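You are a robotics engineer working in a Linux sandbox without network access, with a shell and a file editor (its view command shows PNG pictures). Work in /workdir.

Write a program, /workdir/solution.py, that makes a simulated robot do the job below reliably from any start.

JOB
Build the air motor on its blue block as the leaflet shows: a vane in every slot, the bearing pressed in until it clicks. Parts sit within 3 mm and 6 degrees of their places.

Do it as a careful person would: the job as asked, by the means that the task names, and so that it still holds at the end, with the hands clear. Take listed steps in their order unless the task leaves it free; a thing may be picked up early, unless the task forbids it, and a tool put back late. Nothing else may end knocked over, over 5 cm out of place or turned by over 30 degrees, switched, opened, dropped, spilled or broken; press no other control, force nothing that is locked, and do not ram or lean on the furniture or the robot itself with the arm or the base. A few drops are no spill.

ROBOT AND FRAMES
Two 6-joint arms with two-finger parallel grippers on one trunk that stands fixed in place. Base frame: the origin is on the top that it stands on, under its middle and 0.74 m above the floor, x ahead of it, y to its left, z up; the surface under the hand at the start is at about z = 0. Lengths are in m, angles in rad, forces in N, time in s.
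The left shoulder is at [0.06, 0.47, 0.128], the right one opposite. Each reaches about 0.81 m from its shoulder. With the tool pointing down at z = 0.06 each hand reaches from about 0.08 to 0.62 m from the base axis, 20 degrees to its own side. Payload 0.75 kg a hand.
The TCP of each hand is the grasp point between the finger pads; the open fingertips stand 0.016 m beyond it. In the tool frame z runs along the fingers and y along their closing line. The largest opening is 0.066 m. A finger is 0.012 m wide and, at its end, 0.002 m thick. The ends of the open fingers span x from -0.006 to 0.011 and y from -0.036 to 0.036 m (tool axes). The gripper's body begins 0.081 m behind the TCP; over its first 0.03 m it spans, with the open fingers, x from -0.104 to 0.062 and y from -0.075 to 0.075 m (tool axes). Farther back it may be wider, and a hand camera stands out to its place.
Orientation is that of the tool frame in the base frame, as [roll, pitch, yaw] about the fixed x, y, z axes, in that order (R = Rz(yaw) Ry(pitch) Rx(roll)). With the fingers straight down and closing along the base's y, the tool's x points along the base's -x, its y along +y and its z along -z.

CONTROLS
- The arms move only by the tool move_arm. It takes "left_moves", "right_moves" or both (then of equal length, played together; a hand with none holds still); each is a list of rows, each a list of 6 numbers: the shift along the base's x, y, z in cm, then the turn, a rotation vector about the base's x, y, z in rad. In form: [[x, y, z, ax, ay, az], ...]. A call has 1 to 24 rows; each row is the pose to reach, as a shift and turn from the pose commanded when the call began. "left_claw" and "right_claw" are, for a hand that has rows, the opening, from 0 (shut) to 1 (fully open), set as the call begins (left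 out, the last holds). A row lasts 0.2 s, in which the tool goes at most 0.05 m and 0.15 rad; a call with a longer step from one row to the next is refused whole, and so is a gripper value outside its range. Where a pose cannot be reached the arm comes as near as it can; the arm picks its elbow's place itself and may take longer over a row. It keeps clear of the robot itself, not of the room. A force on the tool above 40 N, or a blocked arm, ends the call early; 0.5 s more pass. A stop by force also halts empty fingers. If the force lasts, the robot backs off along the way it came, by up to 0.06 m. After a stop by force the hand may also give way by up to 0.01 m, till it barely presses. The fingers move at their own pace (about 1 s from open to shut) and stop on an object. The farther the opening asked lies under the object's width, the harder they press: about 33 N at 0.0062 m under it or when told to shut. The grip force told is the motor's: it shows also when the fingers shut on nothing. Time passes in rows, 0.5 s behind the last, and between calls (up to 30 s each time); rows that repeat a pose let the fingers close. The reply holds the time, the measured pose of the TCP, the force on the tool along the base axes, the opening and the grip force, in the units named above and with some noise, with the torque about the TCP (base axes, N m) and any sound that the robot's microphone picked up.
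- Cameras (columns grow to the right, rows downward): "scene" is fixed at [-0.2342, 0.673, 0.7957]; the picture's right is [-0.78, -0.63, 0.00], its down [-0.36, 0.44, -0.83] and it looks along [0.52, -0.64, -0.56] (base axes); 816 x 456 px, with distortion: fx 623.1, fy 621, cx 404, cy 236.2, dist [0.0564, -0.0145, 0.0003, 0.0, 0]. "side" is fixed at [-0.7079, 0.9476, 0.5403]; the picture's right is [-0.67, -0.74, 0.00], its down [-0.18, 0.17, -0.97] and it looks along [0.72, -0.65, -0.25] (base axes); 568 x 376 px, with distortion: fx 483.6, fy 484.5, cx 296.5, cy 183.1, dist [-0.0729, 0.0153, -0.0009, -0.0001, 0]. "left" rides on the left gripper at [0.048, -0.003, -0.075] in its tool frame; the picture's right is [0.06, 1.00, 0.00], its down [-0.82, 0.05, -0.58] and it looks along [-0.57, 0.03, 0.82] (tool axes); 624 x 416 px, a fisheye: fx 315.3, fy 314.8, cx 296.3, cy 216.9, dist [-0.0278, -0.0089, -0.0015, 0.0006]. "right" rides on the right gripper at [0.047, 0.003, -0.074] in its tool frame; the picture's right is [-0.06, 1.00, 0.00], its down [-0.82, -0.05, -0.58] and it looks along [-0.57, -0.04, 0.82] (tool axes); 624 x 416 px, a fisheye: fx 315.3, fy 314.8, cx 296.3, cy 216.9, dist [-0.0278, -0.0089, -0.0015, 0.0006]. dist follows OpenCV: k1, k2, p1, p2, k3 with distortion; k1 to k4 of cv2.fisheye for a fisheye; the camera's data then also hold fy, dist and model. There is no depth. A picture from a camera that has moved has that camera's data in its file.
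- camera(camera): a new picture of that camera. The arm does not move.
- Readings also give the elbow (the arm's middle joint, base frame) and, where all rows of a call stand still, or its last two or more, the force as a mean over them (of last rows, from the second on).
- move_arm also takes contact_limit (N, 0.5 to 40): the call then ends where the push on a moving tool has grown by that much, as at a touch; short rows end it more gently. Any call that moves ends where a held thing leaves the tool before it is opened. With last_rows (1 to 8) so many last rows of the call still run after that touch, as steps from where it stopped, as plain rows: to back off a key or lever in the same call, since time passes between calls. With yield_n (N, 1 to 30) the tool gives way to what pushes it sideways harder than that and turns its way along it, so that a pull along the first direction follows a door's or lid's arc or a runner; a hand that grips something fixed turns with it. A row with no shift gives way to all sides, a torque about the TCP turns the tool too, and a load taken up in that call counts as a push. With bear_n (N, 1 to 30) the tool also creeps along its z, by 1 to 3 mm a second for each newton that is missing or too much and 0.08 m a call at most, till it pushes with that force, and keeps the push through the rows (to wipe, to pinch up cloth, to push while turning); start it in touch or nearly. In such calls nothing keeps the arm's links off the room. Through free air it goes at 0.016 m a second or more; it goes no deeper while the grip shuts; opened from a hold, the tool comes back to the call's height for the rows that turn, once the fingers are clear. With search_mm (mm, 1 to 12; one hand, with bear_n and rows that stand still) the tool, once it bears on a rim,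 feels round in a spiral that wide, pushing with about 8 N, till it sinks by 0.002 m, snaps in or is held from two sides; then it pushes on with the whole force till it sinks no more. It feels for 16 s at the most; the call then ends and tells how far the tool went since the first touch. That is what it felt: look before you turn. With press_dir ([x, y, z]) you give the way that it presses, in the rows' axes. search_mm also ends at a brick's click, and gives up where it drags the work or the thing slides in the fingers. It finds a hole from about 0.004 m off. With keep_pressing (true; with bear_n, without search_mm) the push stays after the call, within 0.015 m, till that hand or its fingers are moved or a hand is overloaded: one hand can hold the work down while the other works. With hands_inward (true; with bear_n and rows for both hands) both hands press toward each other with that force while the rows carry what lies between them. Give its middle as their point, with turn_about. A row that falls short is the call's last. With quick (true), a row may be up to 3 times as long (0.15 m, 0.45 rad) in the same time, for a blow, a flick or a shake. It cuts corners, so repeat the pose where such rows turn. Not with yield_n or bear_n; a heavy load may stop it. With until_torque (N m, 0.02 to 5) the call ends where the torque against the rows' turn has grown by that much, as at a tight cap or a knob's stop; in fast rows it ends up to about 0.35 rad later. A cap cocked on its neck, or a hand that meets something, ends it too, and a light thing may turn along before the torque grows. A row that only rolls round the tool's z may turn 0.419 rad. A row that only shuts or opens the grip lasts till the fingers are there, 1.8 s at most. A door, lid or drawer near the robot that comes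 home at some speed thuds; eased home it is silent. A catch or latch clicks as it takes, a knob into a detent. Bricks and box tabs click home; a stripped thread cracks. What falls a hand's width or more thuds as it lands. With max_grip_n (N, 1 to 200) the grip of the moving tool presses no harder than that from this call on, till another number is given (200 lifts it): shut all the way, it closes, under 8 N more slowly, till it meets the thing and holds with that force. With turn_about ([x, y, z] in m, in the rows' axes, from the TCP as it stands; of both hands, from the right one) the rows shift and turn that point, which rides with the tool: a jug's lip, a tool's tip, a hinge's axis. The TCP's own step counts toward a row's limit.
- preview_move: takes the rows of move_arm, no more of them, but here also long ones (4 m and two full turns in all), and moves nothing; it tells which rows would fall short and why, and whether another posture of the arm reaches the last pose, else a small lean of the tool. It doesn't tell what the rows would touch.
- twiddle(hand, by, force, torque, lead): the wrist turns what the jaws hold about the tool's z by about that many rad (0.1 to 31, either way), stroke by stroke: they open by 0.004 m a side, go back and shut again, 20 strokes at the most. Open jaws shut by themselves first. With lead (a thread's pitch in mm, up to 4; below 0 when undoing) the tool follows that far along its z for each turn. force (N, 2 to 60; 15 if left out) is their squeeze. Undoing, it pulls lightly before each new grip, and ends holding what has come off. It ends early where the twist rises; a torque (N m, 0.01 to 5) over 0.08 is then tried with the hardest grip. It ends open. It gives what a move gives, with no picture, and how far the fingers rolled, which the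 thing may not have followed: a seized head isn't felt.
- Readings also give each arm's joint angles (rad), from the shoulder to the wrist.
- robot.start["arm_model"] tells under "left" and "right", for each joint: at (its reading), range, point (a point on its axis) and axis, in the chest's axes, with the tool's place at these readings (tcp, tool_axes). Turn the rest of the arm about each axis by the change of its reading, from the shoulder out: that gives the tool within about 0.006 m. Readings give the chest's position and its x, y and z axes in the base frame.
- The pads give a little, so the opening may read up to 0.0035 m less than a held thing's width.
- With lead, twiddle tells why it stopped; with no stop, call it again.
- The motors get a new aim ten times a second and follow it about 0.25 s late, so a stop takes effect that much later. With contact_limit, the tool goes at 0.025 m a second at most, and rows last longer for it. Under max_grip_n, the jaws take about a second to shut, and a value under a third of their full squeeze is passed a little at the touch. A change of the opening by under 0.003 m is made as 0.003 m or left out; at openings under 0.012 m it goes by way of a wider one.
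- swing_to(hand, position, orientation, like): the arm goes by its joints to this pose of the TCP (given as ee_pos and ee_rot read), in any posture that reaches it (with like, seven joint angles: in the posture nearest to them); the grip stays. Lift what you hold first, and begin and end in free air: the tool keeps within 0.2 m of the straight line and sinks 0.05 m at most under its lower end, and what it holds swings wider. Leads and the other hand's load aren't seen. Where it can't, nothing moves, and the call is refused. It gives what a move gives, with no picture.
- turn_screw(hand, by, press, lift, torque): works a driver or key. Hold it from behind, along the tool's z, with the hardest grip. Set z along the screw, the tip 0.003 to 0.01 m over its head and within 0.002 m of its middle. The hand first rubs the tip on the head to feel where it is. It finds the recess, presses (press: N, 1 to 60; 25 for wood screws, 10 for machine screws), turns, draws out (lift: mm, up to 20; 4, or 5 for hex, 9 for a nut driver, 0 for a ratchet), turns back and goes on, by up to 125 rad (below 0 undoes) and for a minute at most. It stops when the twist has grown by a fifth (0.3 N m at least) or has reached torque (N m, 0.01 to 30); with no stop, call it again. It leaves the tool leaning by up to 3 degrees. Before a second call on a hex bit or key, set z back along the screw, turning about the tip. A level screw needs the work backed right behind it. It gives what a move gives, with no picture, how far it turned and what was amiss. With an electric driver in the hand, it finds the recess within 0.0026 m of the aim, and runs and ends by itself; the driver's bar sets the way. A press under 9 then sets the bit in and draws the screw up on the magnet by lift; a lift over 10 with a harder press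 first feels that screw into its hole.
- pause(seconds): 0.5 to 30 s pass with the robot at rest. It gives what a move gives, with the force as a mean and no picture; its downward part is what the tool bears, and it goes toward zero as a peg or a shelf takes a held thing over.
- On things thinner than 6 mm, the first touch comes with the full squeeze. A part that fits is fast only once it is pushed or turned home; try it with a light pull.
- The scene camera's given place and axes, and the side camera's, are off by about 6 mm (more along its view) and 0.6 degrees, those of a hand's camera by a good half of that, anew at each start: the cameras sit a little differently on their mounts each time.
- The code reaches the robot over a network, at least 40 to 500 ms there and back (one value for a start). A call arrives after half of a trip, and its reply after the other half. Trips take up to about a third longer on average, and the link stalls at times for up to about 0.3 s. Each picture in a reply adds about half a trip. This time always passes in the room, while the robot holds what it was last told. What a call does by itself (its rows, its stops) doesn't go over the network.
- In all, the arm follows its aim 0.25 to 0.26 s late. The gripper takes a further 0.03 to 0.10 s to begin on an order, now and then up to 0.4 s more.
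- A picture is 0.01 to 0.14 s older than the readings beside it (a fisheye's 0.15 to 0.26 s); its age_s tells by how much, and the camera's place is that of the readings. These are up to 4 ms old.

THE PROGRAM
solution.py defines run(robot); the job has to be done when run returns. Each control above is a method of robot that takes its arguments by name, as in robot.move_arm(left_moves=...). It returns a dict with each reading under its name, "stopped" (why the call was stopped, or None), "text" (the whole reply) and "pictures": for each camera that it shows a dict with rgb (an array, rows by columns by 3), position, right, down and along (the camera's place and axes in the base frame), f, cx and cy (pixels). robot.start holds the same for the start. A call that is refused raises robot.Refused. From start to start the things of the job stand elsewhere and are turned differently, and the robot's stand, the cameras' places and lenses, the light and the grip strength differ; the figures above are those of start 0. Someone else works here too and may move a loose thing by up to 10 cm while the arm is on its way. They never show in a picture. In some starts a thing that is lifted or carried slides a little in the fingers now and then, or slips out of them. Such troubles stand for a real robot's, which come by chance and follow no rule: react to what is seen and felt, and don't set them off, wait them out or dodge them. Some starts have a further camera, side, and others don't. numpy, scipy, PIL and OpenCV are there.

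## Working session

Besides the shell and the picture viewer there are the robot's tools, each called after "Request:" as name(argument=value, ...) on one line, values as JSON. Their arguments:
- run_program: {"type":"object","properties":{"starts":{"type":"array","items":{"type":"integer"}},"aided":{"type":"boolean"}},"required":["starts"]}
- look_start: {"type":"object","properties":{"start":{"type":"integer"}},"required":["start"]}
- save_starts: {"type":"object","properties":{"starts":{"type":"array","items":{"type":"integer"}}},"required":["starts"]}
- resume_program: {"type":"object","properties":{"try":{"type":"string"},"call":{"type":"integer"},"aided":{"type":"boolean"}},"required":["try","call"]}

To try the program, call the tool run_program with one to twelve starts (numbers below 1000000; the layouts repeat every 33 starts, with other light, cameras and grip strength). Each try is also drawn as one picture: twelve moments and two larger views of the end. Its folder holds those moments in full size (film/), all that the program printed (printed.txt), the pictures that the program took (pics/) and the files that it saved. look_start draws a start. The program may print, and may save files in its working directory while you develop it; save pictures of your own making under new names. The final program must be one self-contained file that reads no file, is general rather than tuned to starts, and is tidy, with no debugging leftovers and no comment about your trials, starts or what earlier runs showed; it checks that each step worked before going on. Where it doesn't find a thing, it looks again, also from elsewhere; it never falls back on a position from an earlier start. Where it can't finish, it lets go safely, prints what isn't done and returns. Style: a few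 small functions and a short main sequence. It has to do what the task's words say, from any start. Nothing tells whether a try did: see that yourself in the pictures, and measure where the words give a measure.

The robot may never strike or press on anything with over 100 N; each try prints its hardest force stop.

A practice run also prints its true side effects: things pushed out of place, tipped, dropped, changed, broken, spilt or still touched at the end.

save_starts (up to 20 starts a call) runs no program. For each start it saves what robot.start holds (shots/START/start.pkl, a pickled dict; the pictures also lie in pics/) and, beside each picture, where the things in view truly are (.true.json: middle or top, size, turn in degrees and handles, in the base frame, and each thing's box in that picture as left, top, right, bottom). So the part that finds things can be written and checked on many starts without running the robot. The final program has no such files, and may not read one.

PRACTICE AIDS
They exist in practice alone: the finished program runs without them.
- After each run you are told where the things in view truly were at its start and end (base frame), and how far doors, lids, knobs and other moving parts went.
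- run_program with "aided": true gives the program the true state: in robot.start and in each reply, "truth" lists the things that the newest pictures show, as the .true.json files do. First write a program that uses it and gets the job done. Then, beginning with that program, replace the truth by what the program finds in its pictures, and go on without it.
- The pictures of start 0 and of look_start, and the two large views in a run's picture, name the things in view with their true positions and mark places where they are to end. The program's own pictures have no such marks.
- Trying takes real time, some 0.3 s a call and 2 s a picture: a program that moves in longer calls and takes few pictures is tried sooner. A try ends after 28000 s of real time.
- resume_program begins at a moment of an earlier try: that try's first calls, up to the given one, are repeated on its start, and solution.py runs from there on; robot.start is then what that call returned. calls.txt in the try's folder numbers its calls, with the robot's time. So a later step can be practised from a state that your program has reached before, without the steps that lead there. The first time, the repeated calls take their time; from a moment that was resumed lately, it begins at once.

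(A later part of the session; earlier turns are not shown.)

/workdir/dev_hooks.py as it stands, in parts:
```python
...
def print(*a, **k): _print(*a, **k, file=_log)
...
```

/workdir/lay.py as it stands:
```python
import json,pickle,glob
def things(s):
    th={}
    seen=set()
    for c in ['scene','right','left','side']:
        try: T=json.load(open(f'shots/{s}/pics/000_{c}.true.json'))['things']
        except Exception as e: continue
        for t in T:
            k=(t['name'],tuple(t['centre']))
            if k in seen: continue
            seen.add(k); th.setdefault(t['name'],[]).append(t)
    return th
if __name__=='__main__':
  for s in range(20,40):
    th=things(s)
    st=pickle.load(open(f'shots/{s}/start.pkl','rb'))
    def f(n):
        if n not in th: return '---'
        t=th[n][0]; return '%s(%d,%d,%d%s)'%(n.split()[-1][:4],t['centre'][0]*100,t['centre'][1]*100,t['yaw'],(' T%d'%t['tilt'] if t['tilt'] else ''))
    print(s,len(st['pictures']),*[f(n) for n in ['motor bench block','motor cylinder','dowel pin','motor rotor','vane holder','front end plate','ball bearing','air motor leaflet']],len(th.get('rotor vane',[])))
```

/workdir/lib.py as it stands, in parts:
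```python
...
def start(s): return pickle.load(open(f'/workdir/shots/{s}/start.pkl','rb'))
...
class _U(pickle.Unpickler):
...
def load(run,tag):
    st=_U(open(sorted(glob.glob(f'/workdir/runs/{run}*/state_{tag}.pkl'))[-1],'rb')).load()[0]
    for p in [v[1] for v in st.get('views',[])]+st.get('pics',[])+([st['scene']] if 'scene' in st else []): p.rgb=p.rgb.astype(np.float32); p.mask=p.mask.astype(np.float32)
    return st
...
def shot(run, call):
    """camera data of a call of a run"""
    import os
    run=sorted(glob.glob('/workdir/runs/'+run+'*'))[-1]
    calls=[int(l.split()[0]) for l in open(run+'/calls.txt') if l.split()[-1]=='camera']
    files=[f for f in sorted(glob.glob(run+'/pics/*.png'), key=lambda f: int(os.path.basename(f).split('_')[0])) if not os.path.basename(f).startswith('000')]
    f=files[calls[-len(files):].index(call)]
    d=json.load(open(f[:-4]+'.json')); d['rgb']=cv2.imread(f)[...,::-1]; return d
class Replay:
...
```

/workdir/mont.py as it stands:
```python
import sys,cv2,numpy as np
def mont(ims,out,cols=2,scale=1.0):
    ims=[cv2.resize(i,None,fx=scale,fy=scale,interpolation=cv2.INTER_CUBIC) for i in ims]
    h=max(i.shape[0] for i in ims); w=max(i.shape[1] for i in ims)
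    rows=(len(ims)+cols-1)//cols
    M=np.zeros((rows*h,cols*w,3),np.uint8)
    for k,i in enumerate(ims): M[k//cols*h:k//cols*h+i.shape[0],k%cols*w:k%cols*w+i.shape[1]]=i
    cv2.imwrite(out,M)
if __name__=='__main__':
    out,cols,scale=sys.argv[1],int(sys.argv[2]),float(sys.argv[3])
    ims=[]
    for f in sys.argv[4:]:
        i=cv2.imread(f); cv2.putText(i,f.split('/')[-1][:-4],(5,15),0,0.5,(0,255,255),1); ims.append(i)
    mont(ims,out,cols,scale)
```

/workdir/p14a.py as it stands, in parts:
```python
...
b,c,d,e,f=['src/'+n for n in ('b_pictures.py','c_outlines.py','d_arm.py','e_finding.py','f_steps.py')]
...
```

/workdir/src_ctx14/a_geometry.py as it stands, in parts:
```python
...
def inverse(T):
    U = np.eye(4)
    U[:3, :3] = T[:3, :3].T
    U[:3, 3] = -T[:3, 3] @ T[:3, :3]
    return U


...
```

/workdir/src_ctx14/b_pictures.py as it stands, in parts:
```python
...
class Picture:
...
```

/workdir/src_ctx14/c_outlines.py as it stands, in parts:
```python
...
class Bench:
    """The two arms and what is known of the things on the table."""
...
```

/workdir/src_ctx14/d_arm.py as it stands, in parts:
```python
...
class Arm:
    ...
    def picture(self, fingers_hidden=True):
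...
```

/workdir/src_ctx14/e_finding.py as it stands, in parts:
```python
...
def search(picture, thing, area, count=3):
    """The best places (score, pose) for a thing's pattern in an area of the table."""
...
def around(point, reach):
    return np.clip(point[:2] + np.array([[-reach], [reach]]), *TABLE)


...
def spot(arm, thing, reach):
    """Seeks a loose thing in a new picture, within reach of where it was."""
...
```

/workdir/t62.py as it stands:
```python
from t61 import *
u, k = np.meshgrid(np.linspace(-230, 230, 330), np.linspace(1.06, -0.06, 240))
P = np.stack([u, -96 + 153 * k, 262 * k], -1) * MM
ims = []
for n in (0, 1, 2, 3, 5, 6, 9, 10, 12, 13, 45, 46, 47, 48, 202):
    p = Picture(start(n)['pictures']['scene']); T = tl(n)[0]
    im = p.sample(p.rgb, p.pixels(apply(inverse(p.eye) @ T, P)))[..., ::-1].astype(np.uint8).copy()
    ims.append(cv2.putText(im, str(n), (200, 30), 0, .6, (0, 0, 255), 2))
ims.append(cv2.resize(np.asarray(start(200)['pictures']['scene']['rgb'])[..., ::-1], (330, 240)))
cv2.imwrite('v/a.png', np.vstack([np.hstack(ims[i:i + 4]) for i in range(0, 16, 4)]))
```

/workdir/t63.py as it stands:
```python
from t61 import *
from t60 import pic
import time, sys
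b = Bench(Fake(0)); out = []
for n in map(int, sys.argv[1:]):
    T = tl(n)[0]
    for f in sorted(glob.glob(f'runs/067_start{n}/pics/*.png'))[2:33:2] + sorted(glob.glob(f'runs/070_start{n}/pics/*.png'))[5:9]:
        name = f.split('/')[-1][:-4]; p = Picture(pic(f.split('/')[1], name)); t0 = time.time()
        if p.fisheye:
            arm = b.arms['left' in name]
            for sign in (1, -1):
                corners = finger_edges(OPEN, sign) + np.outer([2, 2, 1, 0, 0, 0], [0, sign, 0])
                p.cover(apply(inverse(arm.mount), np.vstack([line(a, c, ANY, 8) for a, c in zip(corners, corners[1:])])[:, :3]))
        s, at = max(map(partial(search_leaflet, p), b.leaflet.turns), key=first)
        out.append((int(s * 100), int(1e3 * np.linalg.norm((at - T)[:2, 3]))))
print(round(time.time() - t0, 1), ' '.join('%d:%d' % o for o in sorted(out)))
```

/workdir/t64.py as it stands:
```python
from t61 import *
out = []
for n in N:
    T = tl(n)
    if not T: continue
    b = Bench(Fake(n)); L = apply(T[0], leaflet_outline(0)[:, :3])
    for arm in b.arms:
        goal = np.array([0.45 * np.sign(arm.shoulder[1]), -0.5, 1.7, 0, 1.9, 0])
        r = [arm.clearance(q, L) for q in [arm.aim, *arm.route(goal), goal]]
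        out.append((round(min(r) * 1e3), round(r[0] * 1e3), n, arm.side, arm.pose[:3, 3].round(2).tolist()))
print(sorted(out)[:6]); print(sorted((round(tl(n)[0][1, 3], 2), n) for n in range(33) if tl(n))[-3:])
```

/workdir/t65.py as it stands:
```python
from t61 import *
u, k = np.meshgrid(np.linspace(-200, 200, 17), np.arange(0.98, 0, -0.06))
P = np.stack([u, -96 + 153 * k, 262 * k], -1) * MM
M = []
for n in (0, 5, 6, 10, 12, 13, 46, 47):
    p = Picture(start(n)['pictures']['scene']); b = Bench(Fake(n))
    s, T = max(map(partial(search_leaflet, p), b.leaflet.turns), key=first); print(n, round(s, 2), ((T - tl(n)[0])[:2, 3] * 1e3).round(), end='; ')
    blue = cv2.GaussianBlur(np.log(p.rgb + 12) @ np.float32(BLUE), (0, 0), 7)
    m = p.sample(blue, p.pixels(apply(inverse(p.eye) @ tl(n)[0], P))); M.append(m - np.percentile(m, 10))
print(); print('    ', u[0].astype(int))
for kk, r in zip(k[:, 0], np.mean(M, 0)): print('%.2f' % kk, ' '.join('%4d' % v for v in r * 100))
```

```bash
cd /workdir && cat dev_hooks.py; cat from.sh build.sh sm.sh lg.sh; cat lib.py; ls runs 2>/dev/null | tail -30; ls | tr '\n' ' '
```

```text
# ---- dev hooks
import pickle, os, base64, zlib
np.set_printoptions(precision=2, suppress=True, linewidth=200)
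_adjust = adjust
DEV = dict(n=0, calls=0); LASTSCORE = []
def adjust(picture, things, frames, cov, reaches):
    x, P, counts = _adjust(picture, things, frames, cov, reaches)
    if DEV.get('quiet'): return x, P, counts
    im = cv2.resize(picture.rgb[..., ::-1].astype(np.uint8), None, fx=2, fy=2, interpolation=cv2.INTER_CUBIC)
    o = np.vstack(list(map(placed, frames(x), visible_outlines(things, frames(x)))))
    found, normal, seen, ok = picture.edges(o, 2.5)
    uv = picture.pixels(o[:, :3]); good = (ok > 0) & (np.abs(np.sum((uv - found) * normal, 1)) < .9)
    for u, s, g in zip(uv, seen, good):
        if s: cv2.circle(im, tuple(int(v) for v in np.round((u + .5) * 2 - .5)), 1, (0, 255, 0) if g else (0, 0, 255), -1)
    DEV['n'] += 1
    cv2.putText(im, '%d c%d' % (DEV['n'], DEV['calls']), (330, 20), 0, .6, (0, 255, 255), 1)
    cv2.imwrite('ov%03d.jpg' % DEV['n'], im, [cv2.IMWRITE_JPEG_QUALITY, 85])
    print('[%d c%d]' % (DEV['n'], DEV['calls']), end='')
    return x, P, counts
class Counting:
    def __init__(s, robot): note_truth(robot.start.get('truth', [])); s.r = robot; s.start = robot.start; s.Refused = robot.Refused
    def __getattr__(s, name):
        f = getattr(s.r, name)
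        def call(*a, **k):
            DEV['calls'] += 1
            if DEV['calls'] > 1200 or DEV.get('troubles', 0) > 5: raise RuntimeError('enough')
            import time; t0 = time.time(); out = f(*a, **k); DEV[name] = DEV.get(name, 0) + time.time() - t0
            if out.get('stopped'): print('STOPPED', out['stopped'])
            if name == 'move_arm':
                side = 'left' if 'left_moves' in k else 'right'
                open('moves.txt', 'a').write(repr((DEV['calls'], side, len(k[side + '_moves']), out['time_s'], list(out[side + '_joint angles']), list(out[side + '_ft_force']), list(out[side + '_moment']), bool(out.get('stopped')))) + '\n')
            if 'truth' in out: note_truth(out['truth'])
            for l in out.get('text', '').split('\n'):
                if any(w in l.lower() for w in ('click', 'thud', 'sound', 'crack', 'heard')): print('SOUND', l[:200])
            return out
        return call
    def __reduce__(s): return (int, ())
def truth(robot, name):
    return [t for t in robot.start['truth'] if t['name'] == name]
def true_flat(t, z=0): return flat(t['centre'][0], t['centre'][1], np.radians(t['yaw']), z)
class _P(pickle.Pickler):
    def persistent_id(s, o):
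        if isinstance(o, Counting): return 'robot'
        if callable(o) and globals().get(getattr(o, '__name__', '')) is o: return 'g:' + o.__name__
class _U(pickle.Unpickler):
    def persistent_load(s, k): return s.robot if k == 'robot' else globals()[k[2:]]
def checkpoint(tag, state):
    _P(open('state_%s.pkl' % tag, 'wb')).dump((state, DEV['calls'])); print('CHECKPOINT', tag, 'call', DEV['calls'])
def restore(robot, run, tag):
    import glob
    u = _U(open(sorted(glob.glob('/workdir/runs/%s*/state_%s.pkl' % (run, tag)))[-1], 'rb')); u.robot = robot
    state, DEV['calls'] = u.load(); return state
_log = open('log.txt', 'w', buffering=1)
_print = print
def print(*a, **k): _print(*a, **k, file=_log)
def aided_bench(robot):
    b = Bench(robot)
    for t, name in ((b.block, 'motor bench block'), (b.cylinder, 'motor cylinder'), (b.rotor, 'motor rotor'), (b.plate, 'front end plate'), (b.bearing, 'ball bearing'), (b.holder, 'vane holder'), (b.leaflet, 'air motor leaflet'), (b.stand, 'dowel pin')):
        t.put(None, true_flat(truth(robot, name)[0]), LYING * [5, 5, 1, 1, 1, 2])
    b.stand.at = b.stand.at @ pose((-.038, 0, 0))
    return b
def said(arm): return [l for l in arm.reply['text'].split('\n') if not l.startswith(('left', 'chest', 'right', 'time'))]
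def tell(*names):
    return [(x['name'].split()[-1], [round(v * 1e3) for v in x['centre']], x['yaw'], x['tilt']) for x in DEV.get('truth', []) if any(x['name'].endswith(n) for n in names) and x['centre'][2] > 0.035]

_track, _best_guess = track, best_guess
def best_guess(arm, picture, things, guesses, least, reaches):
    DEV['quiet'] = True
    try: r = _best_guess(arm, picture, things, guesses, least, reaches)
    finally: DEV['quiet'] = False
    if r:
        keep = snapshot(*things)
        for t in things: t.cov = np.eye(6) * 1e-12
        arm.fit(picture, things, (2.5,)); recall(keep)
    return r
_look_around = look_around
def look_around(arm, picture, things):
    print(' wide', [(t.name, t.seen, t.fitting) for t in things], end=''); at = things[0].at
    DEV['quiet'] = True
    try: r = _look_around(arm, picture, things)
    finally: DEV['quiet'] = False
    keep = snapshot(*things)
    arm.fit(picture, things, (2.5,)); recall(keep)
    print(' ->', (things[0].at - at)[:3, 3] * 1e3, [(t.seen, t.fitting) for t in things])
    return r
def track(arm, things):
    _P(open('tr_%03d.pkl' % (DEV['calls'] + 1), 'wb')).dump((dict(arm=arm, things=things), DEV['calls']))
    return _track(arm, things)

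NAMES = dict(block='motor bench block', cylinder='motor cylinder', rotor='motor rotor', bearing='ball bearing', leaflet='air motor leaflet', pin='dowel pin', vane='rotor vane')
NAMES.update({'lying rotor': 'motor rotor', 'lying cylinder': 'motor cylinder', 'leaning plate': 'front end plate', 'front plate': 'front end plate', 'vane holder': 'vane holder', 'pin stand': 'rotor holder'})
LAST = {}
def note_truth(T):
    DEV['truth'] = T
    for t in T:
        old = LAST.get(t['name'])
        if old and t['name'] != 'rotor vane' and max(old['centre'][2], t['centre'][2]) < .044 and abs(old['centre'][2] - t['centre'][2]) < .003 and np.linalg.norm(np.subtract(old['centre'], t['centre'])) > .008:
            print('MOVED', t['name'], old['centre'], old['yaw'], '->', t['centre'], t['yaw'], t['tilt'])
        LAST[t['name']] = t
def near_truth(thing, at):
    t = LAST.get(NAMES.get(thing.name))
    return round(1e3 * float(np.linalg.norm(at[:2, 3] - t['centre'][:2]))) if t else None
def off_truth(thing):
    t = LAST.get(NAMES.get(thing.name))
    return t and 'true-off %s %.0f' % (np.round(1e3 * (thing.pose[:2, 3] - t['centre'][:2])), np.degrees(wrap(yaw_of(thing.pose) - np.radians(t['yaw']))))
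def held_truth(part):
    c = apply(part.pose, [0, 0, part.height / 2]); T = [t for t in DEV.get('truth', []) if t['name'] == NAMES.get(part.name)]
    t = T and min(T, key=lambda t: np.linalg.norm(c - t['centre']))
    return t and 'true %s tilt %d' % (np.round(1e3 * (t['centre'] - c)), t['tilt'])
def in_motor():
    B = LAST.get('motor bench block')
    if not B: return [[]]
    rel = lambda t: apply(inverse(true_flat(B)), t['centre']) * 1e3
    inside = [t for t in DEV.get('truth', []) if t is not B and np.linalg.norm(rel(t)[:2]) < 35]
    return ['%s %s %d/%d' % (t['name'].split()[-1][:3], np.round(rel(t)).astype(int), np.degrees(wrap(np.radians(t['yaw'] - B['yaw']))), t['tilt']) for t in inside if t['name'] != 'rotor vane'] + [
        sorted((round(rel(t)[2]), round(float(np.hypot(*rel(t)[:2])), 1), t['tilt']) for t in inside if t['name'] == 'rotor vane')]
def small(views):
    import copy
    out = [(p, copy.copy(q)) for p, q in views]
    for _, q in out: q.rgb, q.mask = q.rgb.astype(np.uint8), q.mask.astype(np.uint8)
    return out
def film(bench):
    DEV['troubles'] = DEV.get('troubles', 0) + 1
    cv2.imwrite('trouble%d.jpg' % DEV['calls'], np.asarray(bench.robot.camera(camera='scene')['pictures']['scene']['rgb'])[..., ::-1])
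    print('  truth', [(t['name'].split()[-1], np.round(np.array(t['centre']) * 1e3).astype(int).tolist(), t['tilt']) for t in DEV.get('truth', [])])
def refresh(b):
    class R: start = pickle.load(open('/workdir/shots/0/start.pkl', 'rb'))
    fresh = Bench(R)
    for t, f in zip(b.things, fresh.things):
        for k, v in vars(f).items():
            if k not in ('parent', 'at', 'cov') and (k != 'fallen' or not isinstance(t.fallen, list)) and (k != 'mark' or t is not b.block): setattr(t, k, v)
    for a in b.arms: a.mishaps = getattr(a, "mishaps", [])
    return b
_attempt, _Bench, _run = attempt, Bench, run
def attempt(bench, step):
    DEV['step'] = DEV.get('step', -1) + 1
    if DEV['step'] < FROM[1] or DEV['step'] > UNTIL: return
    checkpoint('s%d' % DEV['step'], dict(bench=bench)); print('STEP', step.__name__)
    return _attempt(bench, step)
def run(robot):
    import time, traceback
    robot, t0 = Counting(robot), time.time()
    if FROM[0]:
        b = refresh(restore(robot, FROM[0], 's%d' % FROM[1])['bench'])
        globals()['Bench'] = lambda robot: globals().update(Bench=_Bench) or b
    try: _run(robot)
    except RuntimeError: print("ENOUGH")
    except Exception: print(traceback.format_exc())
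    print('END', DEV['calls'], round(time.time() - t0), 'cam', round(DEV.get('camera', 0)), 'move', round(DEV.get('move_arm', 0)), 'cpu', round(time.process_time()), in_motor())
#!/bin/bash
# from.sh RUN STEP [UNTIL]: dev build that resumes from checkpoint sSTEP of RUN ('' 0 = from the beginning)
cd /workdir; echo "FROM, UNTIL = ('$1', $2), ${3:-99}" > dev_from.py; ./build.sh dev_hooks.py dev_from.py
if [ -n "$1" ]; then ls -d runs/$1*; grep -h "CHECKPOINT s$2 " runs/$1*/log.txt | sed 's/.*CHECK/CHECK/'; fi
#!/bin/bash
# build.sh [dev files...]: concatenates src/ (+ dev files) into solution.py; with no dev files, lines ending in #D are left out
cd /workdir
if [ $# -eq 0 ]; then cat src/*.py | grep -v '#D$' > solution.py; else cat src/*.py "$@" > solution.py; fi
python -c "import ast;ast.parse(open('solution.py').read())"
#!/bin/bash
# sm.sh RUN: one-screen summary of each start
cd /workdir; for d in runs/$1*; do echo -n "== ${d#runs/}: "; ./lg.sh ${d#runs/} 'xxxx' ${2:-220} | grep -E 'STEP|TROUBLE|AGAIN|MOVED|STOPPED|SOUND|END|ENOUGH|Error| wide|Stopped' | sed -E 's/STEP ([a-z]+_)?([a-z]{3}).*/\2/; s/^STOPPED.*held thing.*/SLIP/; s/^STOPPED.*/STOPPED/; s/.* wide.*/w/; s/Stopped.*/Stopped/; s/TROUBLE [a-z_]+ (the )?/!/; s/SOUND heard: //; s/ cam .* cpu [0-9]+//' | tr -d "'" | tr '\n' ';' ; echo; done
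#!/bin/bash
# lg.sh RUN[_startN] [grep -v pattern] [width]: short log
f=$(ls -d /workdir/runs/$1* | tail -1)/log.txt
[ -d /workdir/runs/$1 ] && f=/workdir/runs/$1/log.txt
sed -E 's/np.float64\(([^)]*)\)/\1/g; s/(\[[0-9]+ c[0-9]+\])+(\[[0-9]+ c[0-9]+\])/\2/; s/ +/ /g; s/\[ /[/g; s/, /,/g; s/\. / /g; s/\.\]/]/g; s/ \]/]/g' $f | grep -Ev "${2:-^ down|^ width}" | cut -c1-${3:-190}
import glob,pickle,json
LASTSCORE=[]; exec(''.join(l for f in sorted(glob.glob('/workdir/src/*.py')) for l in open(f) if not l.rstrip().endswith('#D') or 'LASTSCORE' in l))
from mont import mont
from lay import things as true_things
np.set_printoptions(precision=2,suppress=True,linewidth=180)
def start(s): return pickle.load(open(f'/workdir/shots/{s}/start.pkl','rb'))
def draw(pic,uvs,scale=2,crop=None):
    im=cv2.resize(pic.rgb[...,::-1].astype(np.uint8),None,fx=scale,fy=scale,interpolation=cv2.INTER_CUBIC)
    for k,uv in enumerate(uvs):
        for u in uv:
            if np.all(np.abs(u)<5000): cv2.circle(im,tuple(int(x) for x in np.round((u+.5)*scale-.5)),1,[(0,255,0),(0,0,255),(0,255,255),(255,0,255)][k%4],-1)
    if crop is not None: im=im[int(crop[1]*scale):int(crop[3]*scale),int(crop[0]*scale):int(crop[2]*scale)]
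    return im
def tflat(t,z=0): return flat(t['centre'][0],t['centre'][1],np.radians(t['yaw']),z)
class _U(pickle.Unpickler):
    def persistent_load(s,k): return None if k=='robot' else globals()[k[2:]]
def load(run,tag):
    st=_U(open(sorted(glob.glob(f'/workdir/runs/{run}*/state_{tag}.pkl'))[-1],'rb')).load()[0]
    for p in [v[1] for v in st.get('views',[])]+st.get('pics',[])+([st['scene']] if 'scene' in st else []): p.rgb=p.rgb.astype(np.float32); p.mask=p.mask.astype(np.float32)
    return st
class Fake:
    def __init__(s,n): s.start=start(n)
def layout(n):
    """Bench with true places (things hidden in start pictures are taken from the same layout's other shots)."""
    b=Bench(Fake(n)); th=true_things(n)
    extra=json.load(open('/workdir/extra.json')) if glob.glob('/workdir/extra.json') else {}
    for t,name in ((b.block,'motor bench block'),(b.cylinder,'motor cylinder'),(b.rotor,'motor rotor'),(b.plate,'front end plate'),(b.bearing,'ball bearing'),(b.holder,'vane holder'),(b.leaflet,'air motor leaflet'),(b.stand,'dowel pin')):
        if name in th: t.put(None,tflat(th[name][0]),LYING); t.truth=th[name][0]
    if b.stand.at is not None:
        b.stand.at=b.stand.at@pose((-.038,0,0)); b.pin.put(b.stand,pose((.038,0,.005)),LYING)
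    if b.holder.at is not None:
        for k,v in enumerate(b.vanes): v.put(b.holder,flat(0.036*(k-2.5),0,np.pi/2,0.006),LYING)
    for t, v in ((b.pin, (4, 68, 27, 24)), (b.cylinder, (58, 45, 30, 66)), (b.rotor, (12, 83, 70, 34)), (b.plate, (57.5, 12, 6.5, 66)), (b.bearing, (28, 8, 6, 46)), *[(v, (3, 44, 36, 20)) for v in b.vanes]):
        t.width, t.height, t.hold, t.opening = np.array(v) * MM
    return b
def shot(run, call):
    """camera data of a call of a run"""
    import os
    run=sorted(glob.glob('/workdir/runs/'+run+'*'))[-1]
    calls=[int(l.split()[0]) for l in open(run+'/calls.txt') if l.split()[-1]=='camera']
    files=[f for f in sorted(glob.glob(run+'/pics/*.png'), key=lambda f: int(os.path.basename(f).split('_')[0])) if not os.path.basename(f).startswith('000')]
    f=files[calls[-len(files):].index(call)]
    d=json.load(open(f[:-4]+'.json')); d['rgb']=cv2.imread(f)[...,::-1]; return d
class Replay:
    def __init__(s,d): s.d=d
    def camera(s,camera): return dict(pictures={camera:s.d})
065_start128
066_start117
067_start199
067_start200
067_start201
067_start202
067_start203
067_start204
067_start205
067_start206
067_start207
067_start208
067_start209
067_start210
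070_start200
070_start202
070_start210
070_start25
070_start27
070_start49
071_start199
071_start200
071_start202
071_start25
071_start44
071_start46
071_start47
071_start49
071_start58
071_start69
NOTES.md base.py build.sh cal.pkl core.py dbg.py dev_drag.py dev_from.py dev_hooks.py dev_lost.py dev_prev.py dev_prev2.py dev_rep.py dev_run1.py dev_run2.py dev_run3.py dev_run4.py dev_turn.py dev_uns.py dev_x.py dry.py from.sh lay.py lg.sh lib.py mont.py old ov.py ovs.py p1.py p10a.py p10b.py p13a.py p13b.py p13c.py p13d.py p13e.py p13f.py p13g.py p13h.py p14a.py p14b.py p14c.py p14d.py p2.py p3.py p4.py p5.py p6.py p8a.py p8b.py p8c.py p8d.py p8e.py p8f.py pics plot.py raw.py runs shots sm.sh solution.py src src_ctx10 src_ctx11 src_ctx12 src_ctx13 src_ctx14 src_ctx4 src_ctx5 src_ctx6 src_ctx7 src_ctx8 src_ctx9 start0 sub.py t10.py t11.py t12.py t13.py t14.py t15.py t16.py t17.py t18.py t19.py t20.py t21.py t22.py t23.py t24.py t25.py t26.py t27.py t28.py t29.py t30.py t31.py t32.py t33.py t40.py t41.py t42.py t43.py t44.py t45.py t46.py t47.py t48.py t48b.py t49.py t50.py t51.py t52.py t53.py t54.py t55.py t56.py t57.py t58.py t60.py t61.py t62.py t63.py t64.py t65.py t66.py v 
```

```bash
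cd /workdir && ./sm.sh 071 200; for r in 199 200 47 49 58 202; do echo -n "$r: "; ls runs/071_start$r/pics 2>/dev/null | wc -l; ls runs/071_start$r | grep -c '^ov'; done; nproc; free -g | head -2; df -h /workdir | tail -1; cat t60.py; cat ovs.py; tail -5 t62.py t63.py t64.py t65.py t66.py
```

```text
== 071_start199: ove;bea;par;pin;[31 c125] AGAIN;[36 c132] AGAIN;[41 c139] AGAIN;[50 c150] AGAIN;cyl;pin;rot;rot;van;w;van;w;!vane cannot be seen;w;!vane cannot be seen;w;!vane cannot be seen;w;!vane cannot be seen;Stopped;END 427 1324 [cyl [0 0 53] 0/0,pin [-1 25 48] -122/0,rot [0 0 61] 0/0,[(52,13.9,0)]];
== 071_start200: ove;bea;par;pin;cyl;w;!cylinder cannot be seen in the fingers;!a place is out of reach;!a place is out of reach;!a place is out of reach;Stopped;END 207 647 [pin [-1 24 48] 179/0,[]];
== 071_start202: ove;bea;par;pin;cyl;pin;rot;w;rot;van;van;van;w;van;w;[160 c429] AGAIN;[165 c438] AGAIN;[170 c447] AGAIN;[174 c454] AGAIN;[179 c463] AGAIN;[184 c472] AGAIN;[188 c479] AGAIN;van;van;van;pla;bea;bea;snap;END 701 2550 [cyl [0 1 53] 0/0,pin [0 25 48] -57/0,rot [0 1 61] 59/0,pla [0 0 81] 0/0,bea [0 0 85] 117/0,[(52,13.2,0),(52,13.6,0),(52,14.1,0),(52,14.2,0),(52,14.3,0;
== 071_start25: ove;bea;par;pin;[28 c113] AGAIN;cyl;pin;rot;rot;van;van;[125 c333] AGAIN;van;van;van;van;van;pla;bea;bea;snap;END 622 2377 [cyl [0 1 53] -2/0,pin [0 26 48] 0/1,rot [1 1 61] -2/0,pla [1 1 81] 0/0,bea [1 1 85] 99/0,[(52,13.0,0),(52,14.0,0),(52,14.3,0),(52,14.4,0),(52,14.8,0),;
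== 071_start44: ove;bea;par;pin;cyl;pin;w;rot;rot;van;van;van; AGAIN;van;van;van;van;pla;bea;bea;snap;END 590 2036 [cyl [0 0 53] 0/0,pin [1 25 48] -149/0,rot [1 0 61] 0/0,pla [1 0 81] 0/0,bea [1 0 85] -170/0,[(52,13.4,0),(52,13.9,0),(52,15.0,0),(52,15.3,0),(52,16.0,;
== 071_start46: ove;bea;par;pin;cyl; AGAIN; AGAIN;pin;rot; AGAIN;rot;van;van;van;van;van;van; AGAIN; AGAIN;van;pla;bea;bea;snap;END 679 2588 [cyl [0 1 53] -2/0,pin [0 25 48] -126/1,rot [0 1 61] 59/0,pla [0 1 81] 0/0,bea [0 1 85] -128/0,[(52,14.0,0),(52,15.0,0),(52,15.3,0),(52,15.7,0),(52,15.;
== 071_start47: ove;bea;par;pin;w;cyl;w;pin;rot;SLIP;thud;!arm met something on its way;w;w; AGAIN;rot;van;MOVED vane holder [0.175,-0.29,0.009] -95.0 -> [0.182,-0.266,0.01] -94.0 0;van;van;van;w;w;!vane cannot be seen;w;van;van;w;[215 c652] AGAIN;w;!rotor cannot be seen;w;!cylinder and the rotor cannot be seen;w;!block and the cylinder and the rotor cannot be seen;w;!cylinder and the rotor cannot be seen;ENOUGH;END 678 2337 [cyl [0 1 53] 0/0,pin [1 25 50] 122/1,rot [0 0 61] -58/0,[(52,14.1,0),(52,14.1,0),(52,14.2,0),(52,14.2,0),(52,14.9,0),(127,17.9,15)]];
== 071_start49: ove;bea;par;pin;cyl;SLIP;thud;!arm met something on its way;pin;rot;rot;van;van;[139 c368] AGAIN;van;van;van;!a place is out of reach;!a place is out of reach;!a place is out of reach;!a place is out of reach;Stopped;END 519 1784 [cyl [0 0 53] 2/0,pin [0 24 48] -89/0,rot [0 0 61] -54/0,[(52,14.9,0),(52,15.0,0),(52,15.0,0),(52,15.2,0)]];
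== 071_start58: ove;bea;par;pin;[28 c114] AGAIN;w;!pin cannot be seen;w;!pin cannot be seen;w;!pin cannot be seen;w;!pin cannot be seen;Stopped;END 191 699 [pin [-28 12 36] 129/83,[]];
== 071_start69: ove;bea;par;pin;cyl;pin;rot;rot;van;van;van;van;van;van;van;pla;bea;bea;snap;END 592 1960 [cyl [-1 0 53] 0/0,pin [0 25 48] -179/0,rot [0 0 61] 120/0,pla [0 0 81] 0/0,bea [0 0 85] -54/0,[(52,14.0,0),(52,14.3,0),(52,16.6,0)]];
199: 336
161
200: 166
59
47: 518
233
49: 418
191
58: 140
52
202: 546
274
2
               total        used        free      shared  buff/cache   available
Mem:               3           0           3           0           0           3
/dev/vda        252G  8.5G   73G  11% /
from lib import *
import json
def pic(run, name):
    d = json.load(open(f'runs/{run}/pics/{name}.json')); d['rgb'] = cv2.imread(f'runs/{run}/pics/{name}.png')[..., ::-1]; return d
if __name__ == '__main__':
    class R: start = start(4)
    b = Bench(R)
    for n in ('001_scene', '008_scene'):
        d = pic('067_start202', n); p = Picture(d)
        for t in (b.leaflet, b.block):
            print(n, t.name, [(round(float(s), 2), at[:2, 3].round(3), round(np.degrees(yaw_of(at)))) for s, at in search(p, t, TABLE)])
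"""ovs.py cols scale x0,y0,x1,y1 run:n ... -> v/a.png"""
import sys,cv2,glob,os
from mont import mont
if os.path.exists('v/a.png'): os.remove('v/a.png')
x0,y0,x1,y1=map(int,sys.argv[3].split(',')); ims=[]
for a in sys.argv[4:]:
    if ':' in a: r,a=a.split(':'); run=sorted(glob.glob('runs/'+r.replace('_','_start')))[-1]
    im=cv2.imread(f'{run}/ov{int(a):03d}.jpg')[y0:y1,x0:x1].copy(); cv2.putText(im,r+':'+a,(5,im.shape[0]-8),0,.7,(0,255,255),2); ims.append(im)
mont(ims,'v/a.png',int(sys.argv[1]),float(sys.argv[2]))tail: option used in invalid context -- 5
```

```bash
cd /workdir && ./lg.sh 071_start199 'xxxx' 200 | grep -nE 'vane holder|STEP' | head -40; ./lg.sh 071_start47 'xxxx' 200 | grep -nE 'vane holder' | head -40; grep -h "spot vane holder" runs/0[5-7]*/log.txt | sed -E 's/.*true-off//' | awk '{gsub(/[\[\]]/," "); print int(sqrt($1*$1+$2*$2)/3)*3}' | sort -n | uniq -c
```

```text
2:STEP overview
8:STEP get_bearings
26:STEP find_parts
28:seek vane holder [(61,2),(59,1),(51,40),(48,17),(48,38)]
29: guesses vane holder [0.6,0.94]
30:[14 c76] spot vane holder True 108 105 [-1.95 -2.2] true-off [-3 -0] 180
53:STEP set_pin
118:STEP set_cylinder
146:STEP press_pin
161:STEP set_rotor
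188:STEP square_rotor
197:STEP set_vane
199: guesses vane holder [0.6,0.86,0.86,0.76,0.76,0.86,0.86]
200:[129 c327] spot vane holder True 98 88 [7.02 35.4] true-off [4 35] 180
202:[130 c331] wide [('vane holder',121,40),('vane',46,30)][131 c331] -> [1.3 0.01 0.47] [(115,78),(46,36)]
231:STEP set_vane
233: guesses vane holder [0.6,0.88,0.88,0.68,0.67,0.6,0.62]
234:[148 c372] spot vane holder True 103 94 [-8.1 -35.41] true-off [-4 -0] 179
237:[150 c378] wide [('vane holder',119,72),('vane',40,12)][151 c378] -> [5 0 0] [(114,94),(40,11)]
238:lost sight [('vane holder',114,94),('vane',40,11)]
242: guesses vane holder [0.6,0.89,0.89,0.72,0.73,0.86,0.86]
243:[152 c387] spot vane holder True 107 99 [-3.03 0.49] true-off [-2 1] 179
245:[153 c391] wide [('vane holder',130,107),('vane',40,9)][154 c391] -> [0 -5 0] [(130,110),(40,7)]
246:lost sight [('vane holder',130,110),('vane',40,7)]
250: guesses vane holder [0.6,0.88,0.88,0.73,0.74,0.85,0.85]
251:[155 c400] spot vane holder True 111 101 [-0.04 5.22] true-off [-2 1] 179
254:[157 c406] wide [('vane holder',122,99),('vane',40,8)][158 c406] -> [0 0 0] [(122,99),(40,8)]
255:lost sight [('vane holder',122,99),('vane',40,8)]
259: guesses vane holder [0.6,0.87,0.87,0.74,0.74,0.83,0.83]
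260:[159 c415] spot vane holder True 109 98 [-0.36 0.01] true-off [-2 1] 179
262:[160 c419] wide [('vane holder',127,105),('vane',40,7)][161 c419] -> [0 0 0] [(127,106),(40,7)]
263:lost sight [('vane holder',127,106),('vane',40,7)]
28:seek vane holder [(72,1),(66,7),(56,31),(54,32),(53,34)]
29: guesses vane holder [0.6,0.67,0.67,0.68,0.68]
30:[14 c75] spot vane holder True 96 68 [-1.28 -15.63] true-off [-0 -15] 180
226: guesses vane holder [0.6,0.68,0.68,0.71,0.71,0.74,0.74]
227:[129 c421] spot vane holder True 87 67 [-2.33 -28.22] true-off [-3 -43] 180
228:plan vane holder right 1.31 lean 0.15 [0.99 -0.2 2.57 -0.08 0.92 -0.39] [1.03 -0.11 2.47 -0.08 0.93 -0.36]
229:[130 c430] settle vane holder [-1.5 1.5 11 6.6 6.3] [(88,66)]
230:[131 c432] settle vane holder [-0.9 -0.4 -0.8 3.9 0.6] [(88,65)]
233:MOVED vane holder [0.175,-0.29,0.009] -95.0 -> [0.182,-0.266,0.01] -94.0 0
234: guesses vane holder [0.6,0.93]
235:[133 c442] spot vane holder True 120 115 [3.04 37] true-off [1 -1] 179
258: guesses vane holder [0.6,0.94]
259:[146 c480] spot vane holder True 100 98 [0.31 1.1] true-off [2 0] 179
285: guesses vane holder [0.6,0.9,0.9,0.72,0.72,0.8,0.8]
286:[160 c516] spot vane holder True 101 94 [0.38 0.63] true-off [2 1] 179
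307: guesses vane holder [0.6,0.71,0.71,0.7,0.7,0.81,0.81]
308:[172 c547] spot vane holder True 84 71 [-1.72 -35.81] true-off [-1 -36] 179
311:[174 c553] wide [('vane holder',114,72),('vane',40,9)][175 c553] -> [-0.14 0.06 0.01] [(114,71),(40,19)]
315:[178 c560] wide [('vane holder',99,58),('vane',40,9)][179 c560] -> [0 0 0] [(99,58),(40,10)]
316:lost sight [('vane holder',99,58),('vane',40,10)]
320: guesses vane holder [0.6,0.92]
321:[180 c569] spot vane holder True 114 108 [2.39 35.9] true-off [1 -0] 179
324:[182 c576] wide [('vane holder',118,112),('vane',40,11)][183 c576] -> [0.17 0.07 -0.03] [(118,112),(40,21)]
344: guesses vane holder [0.6,0.91]
345:[194 c605] spot vane holder True 102 96 [0.15 -0.38] true-off [2 1] 179
367: guesses vane holder [0.6,0.67,0.67,0.7,0.7]
368:[206 c637] spot vane holder True 96 70 [-0.8 -16.8] true-off [1 -16] 179
370:[207 c640] wide [('vane holder',119,79),('vane',40,7)][208 c640] -> [0.39 16.14 0.34] [(127,121),(40,39)]
    159 0
    130 3
     52 6
     21 9
      8 12
      5 15
      1 24
      1 30
      2 33
      2 36
      1 42
```

```bash
cd /workdir && python ovs.py 3 0.5 0,0,1248,832 071_199:129 14 148 071_47:14 129 172 206 146 160 && echo ok
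```

```text
ok
```

View /workdir/v/a.png

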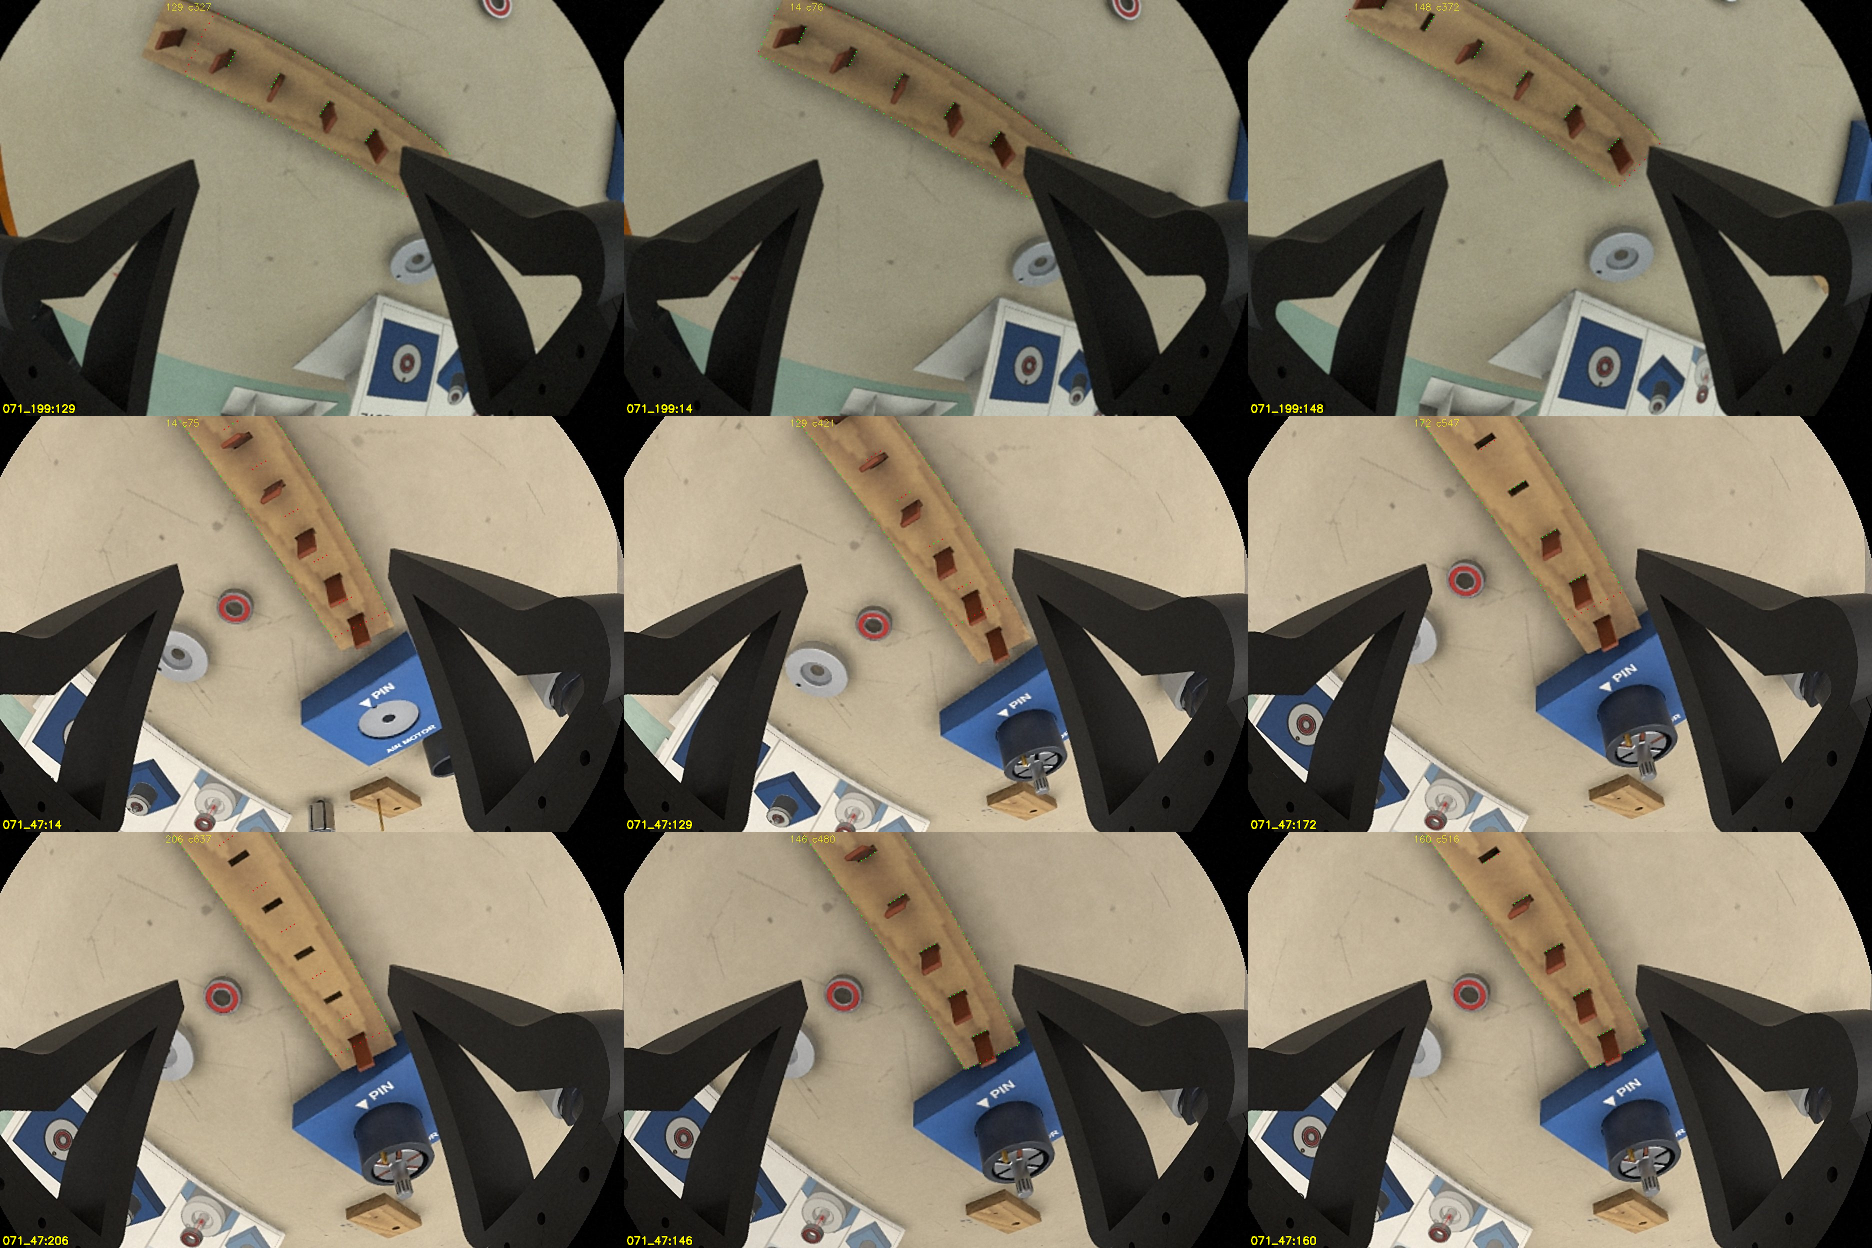

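```bash
cd /workdir && cat >> lib.py <<'EOF'
def goto(arm, d):
    """puts the arm's readings where a recorded picture was taken, and has its camera give that picture"""
    T = Picture(d).eye @ inverse(arm.mount)
    arm.reply = dict(arm.reply); arm.reply[arm.side + '_ee_pos'] = T[:3, 3]
    arm.reply[arm.side + '_ee_rot'] = Rotation.from_matrix(T[:3, :3]).as_euler('xyz'); arm.slack = np.zeros(6); arm.robot = Replay(d)
def side_of(run, call):
    run = sorted(glob.glob('/workdir/runs/' + run + '*'))[-1]
    return [m[1] for m in map(eval, open(run + '/moves.txt')) if m[0] < call][-1]
def fresh(b):
    class R: start = start(0)
    for t, f in zip(b.things, Bench(R).things):
        for k, v in vars(f).items():
            if k not in ('parent', 'at', 'cov', 'fallen', 'mark', 'found', 'seen', 'fitting', 'clarity'): setattr(t, k, v)
    return b
def tr(run, call):
    st = _U(open(f'/workdir/runs/{run}/tr_{call:03d}.pkl', 'rb')).load()[0]
    fresh(st['arm'].bench); st['arm'].robot = Replay(shot(run, call)); return st['arm'], st['things']
EOF
cat > t70.py <<'EOF'
# replays every sighting of the vane holder
from lib import *
import re, sys
bad = n = 0
for run in sorted(glob.glob('runs/07[01]*')):
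    run = run[5:]
    if len(glob.glob(f'runs/{run}/pics/*')) < 50: continue
    step = None
    for l in open(f'runs/{run}/log.txt'):
        m = re.search(r'CHECKPOINT (s\d+)', l)
        if m: step = m[1]
        m = re.search(r'c(\d+)\] spot vane holder True (\d+) (\d+) \[(.*?)\] true-off \[(.*?)\]', l)
        if m and step != 's2':
            b = fresh(load(run, step)['bench']); call = int(m[1])
            arm = [a for a in b.arms if a.side == side_of(run, call)][0]
            goto(arm, shot(run, call)); arm.reply[arm.side + '_gripper_width'] = .066
            # former place as in the run unknown after a retry: use first of each step only
            if 'done' in locals() and done == (run, step): continue
            done = (run, step)
            moved, off = np.array(m[4].split(), float), np.array(m[5].split(), float)
            true = b.holder.at[:2, 3] * 1e3 + moved - off
            p = arm.picture(); S = search(p, b.holder, around(b.holder.at[:3, 3], .04))
            was = np.linalg.norm(b.holder.at[:2, 3] * 1e3 - true)
            ok = spot(arm, b.holder, .04); e = np.linalg.norm(b.holder.at[:2, 3] * 1e3 - true)
            n += 1; bad += e > 9
            s0 = np.linalg.norm(S[0][1][:2, 3] * 1e3 - true)
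            if e > 8 or np.linalg.norm(off) > 8 or s0 > 9: print(run, call, 'former', round(was), 'old', round(np.linalg.norm(off)), 'new', ok, round(e), round(b.holder.share, 2), [(round(float(s), 2), round(np.linalg.norm(at[:2, 3] * 1e3 - true))) for s, at in S])
print(bad, n)
EOF
OMP_NUM_THREADS=1 python t70.py
```

```text
071_start199 327 former 3 old 35 new True 36 0.86 [(0.63, 2), (0.53, 35), (0.52, 35)]
071_start202 307 former 9 old 9 new True 10 0.93 [(0.56, 12), (0.53, 38), (0.45, 30)]
071_start202 341 former 9 old 9 new True 9 0.92 [(0.56, 11), (0.53, 41), (0.45, 33)]
071_start202 373 former 10 old 17 new True 17 0.7 [(0.56, 22), (0.46, 17), (0.3, 32)]
071_start202 411 former 10 old 17 new True 18 0.69 [(0.57, 21), (0.47, 18), (0.3, 26)]
071_start202 501 former 10 old 10 new True 10 0.91 [(0.56, 11), (0.53, 41), (0.45, 31)]
071_start202 536 former 9 old 9 new True 9 0.91 [(0.56, 10), (0.53, 40), (0.43, 34)]
071_start44 283 former 8 old 8 new True 8 0.89 [(0.68, 10), (0.55, 37), (0.5, 29)]
071_start44 316 former 8 old 8 new True 8 0.85 [(0.67, 10), (0.55, 34), (0.49, 31)]
071_start44 347 former 9 old 9 new True 8 0.89 [(0.67, 8), (0.55, 38), (0.49, 31)]
071_start44 422 former 7 old 8 new True 8 0.81 [(0.67, 9), (0.55, 37), (0.5, 28)]
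071_start44 459 former 8 old 10 new True 10 0.75 [(0.69, 10), (0.56, 35), (0.51, 30)]
071_start47 421 former 15 old 43 new True 44 0.73 [(0.64, 15), (0.52, 16), (0.43, 46)]
071_start47 547 former 1 old 36 new True 36 0.81 [(0.59, 8), (0.54, 38), (0.46, 34)]
071_start47 637 former 2 old 16 new True 3 0.88 [(0.58, 5), (0.52, 39), (0.43, 33)]
10 43
```

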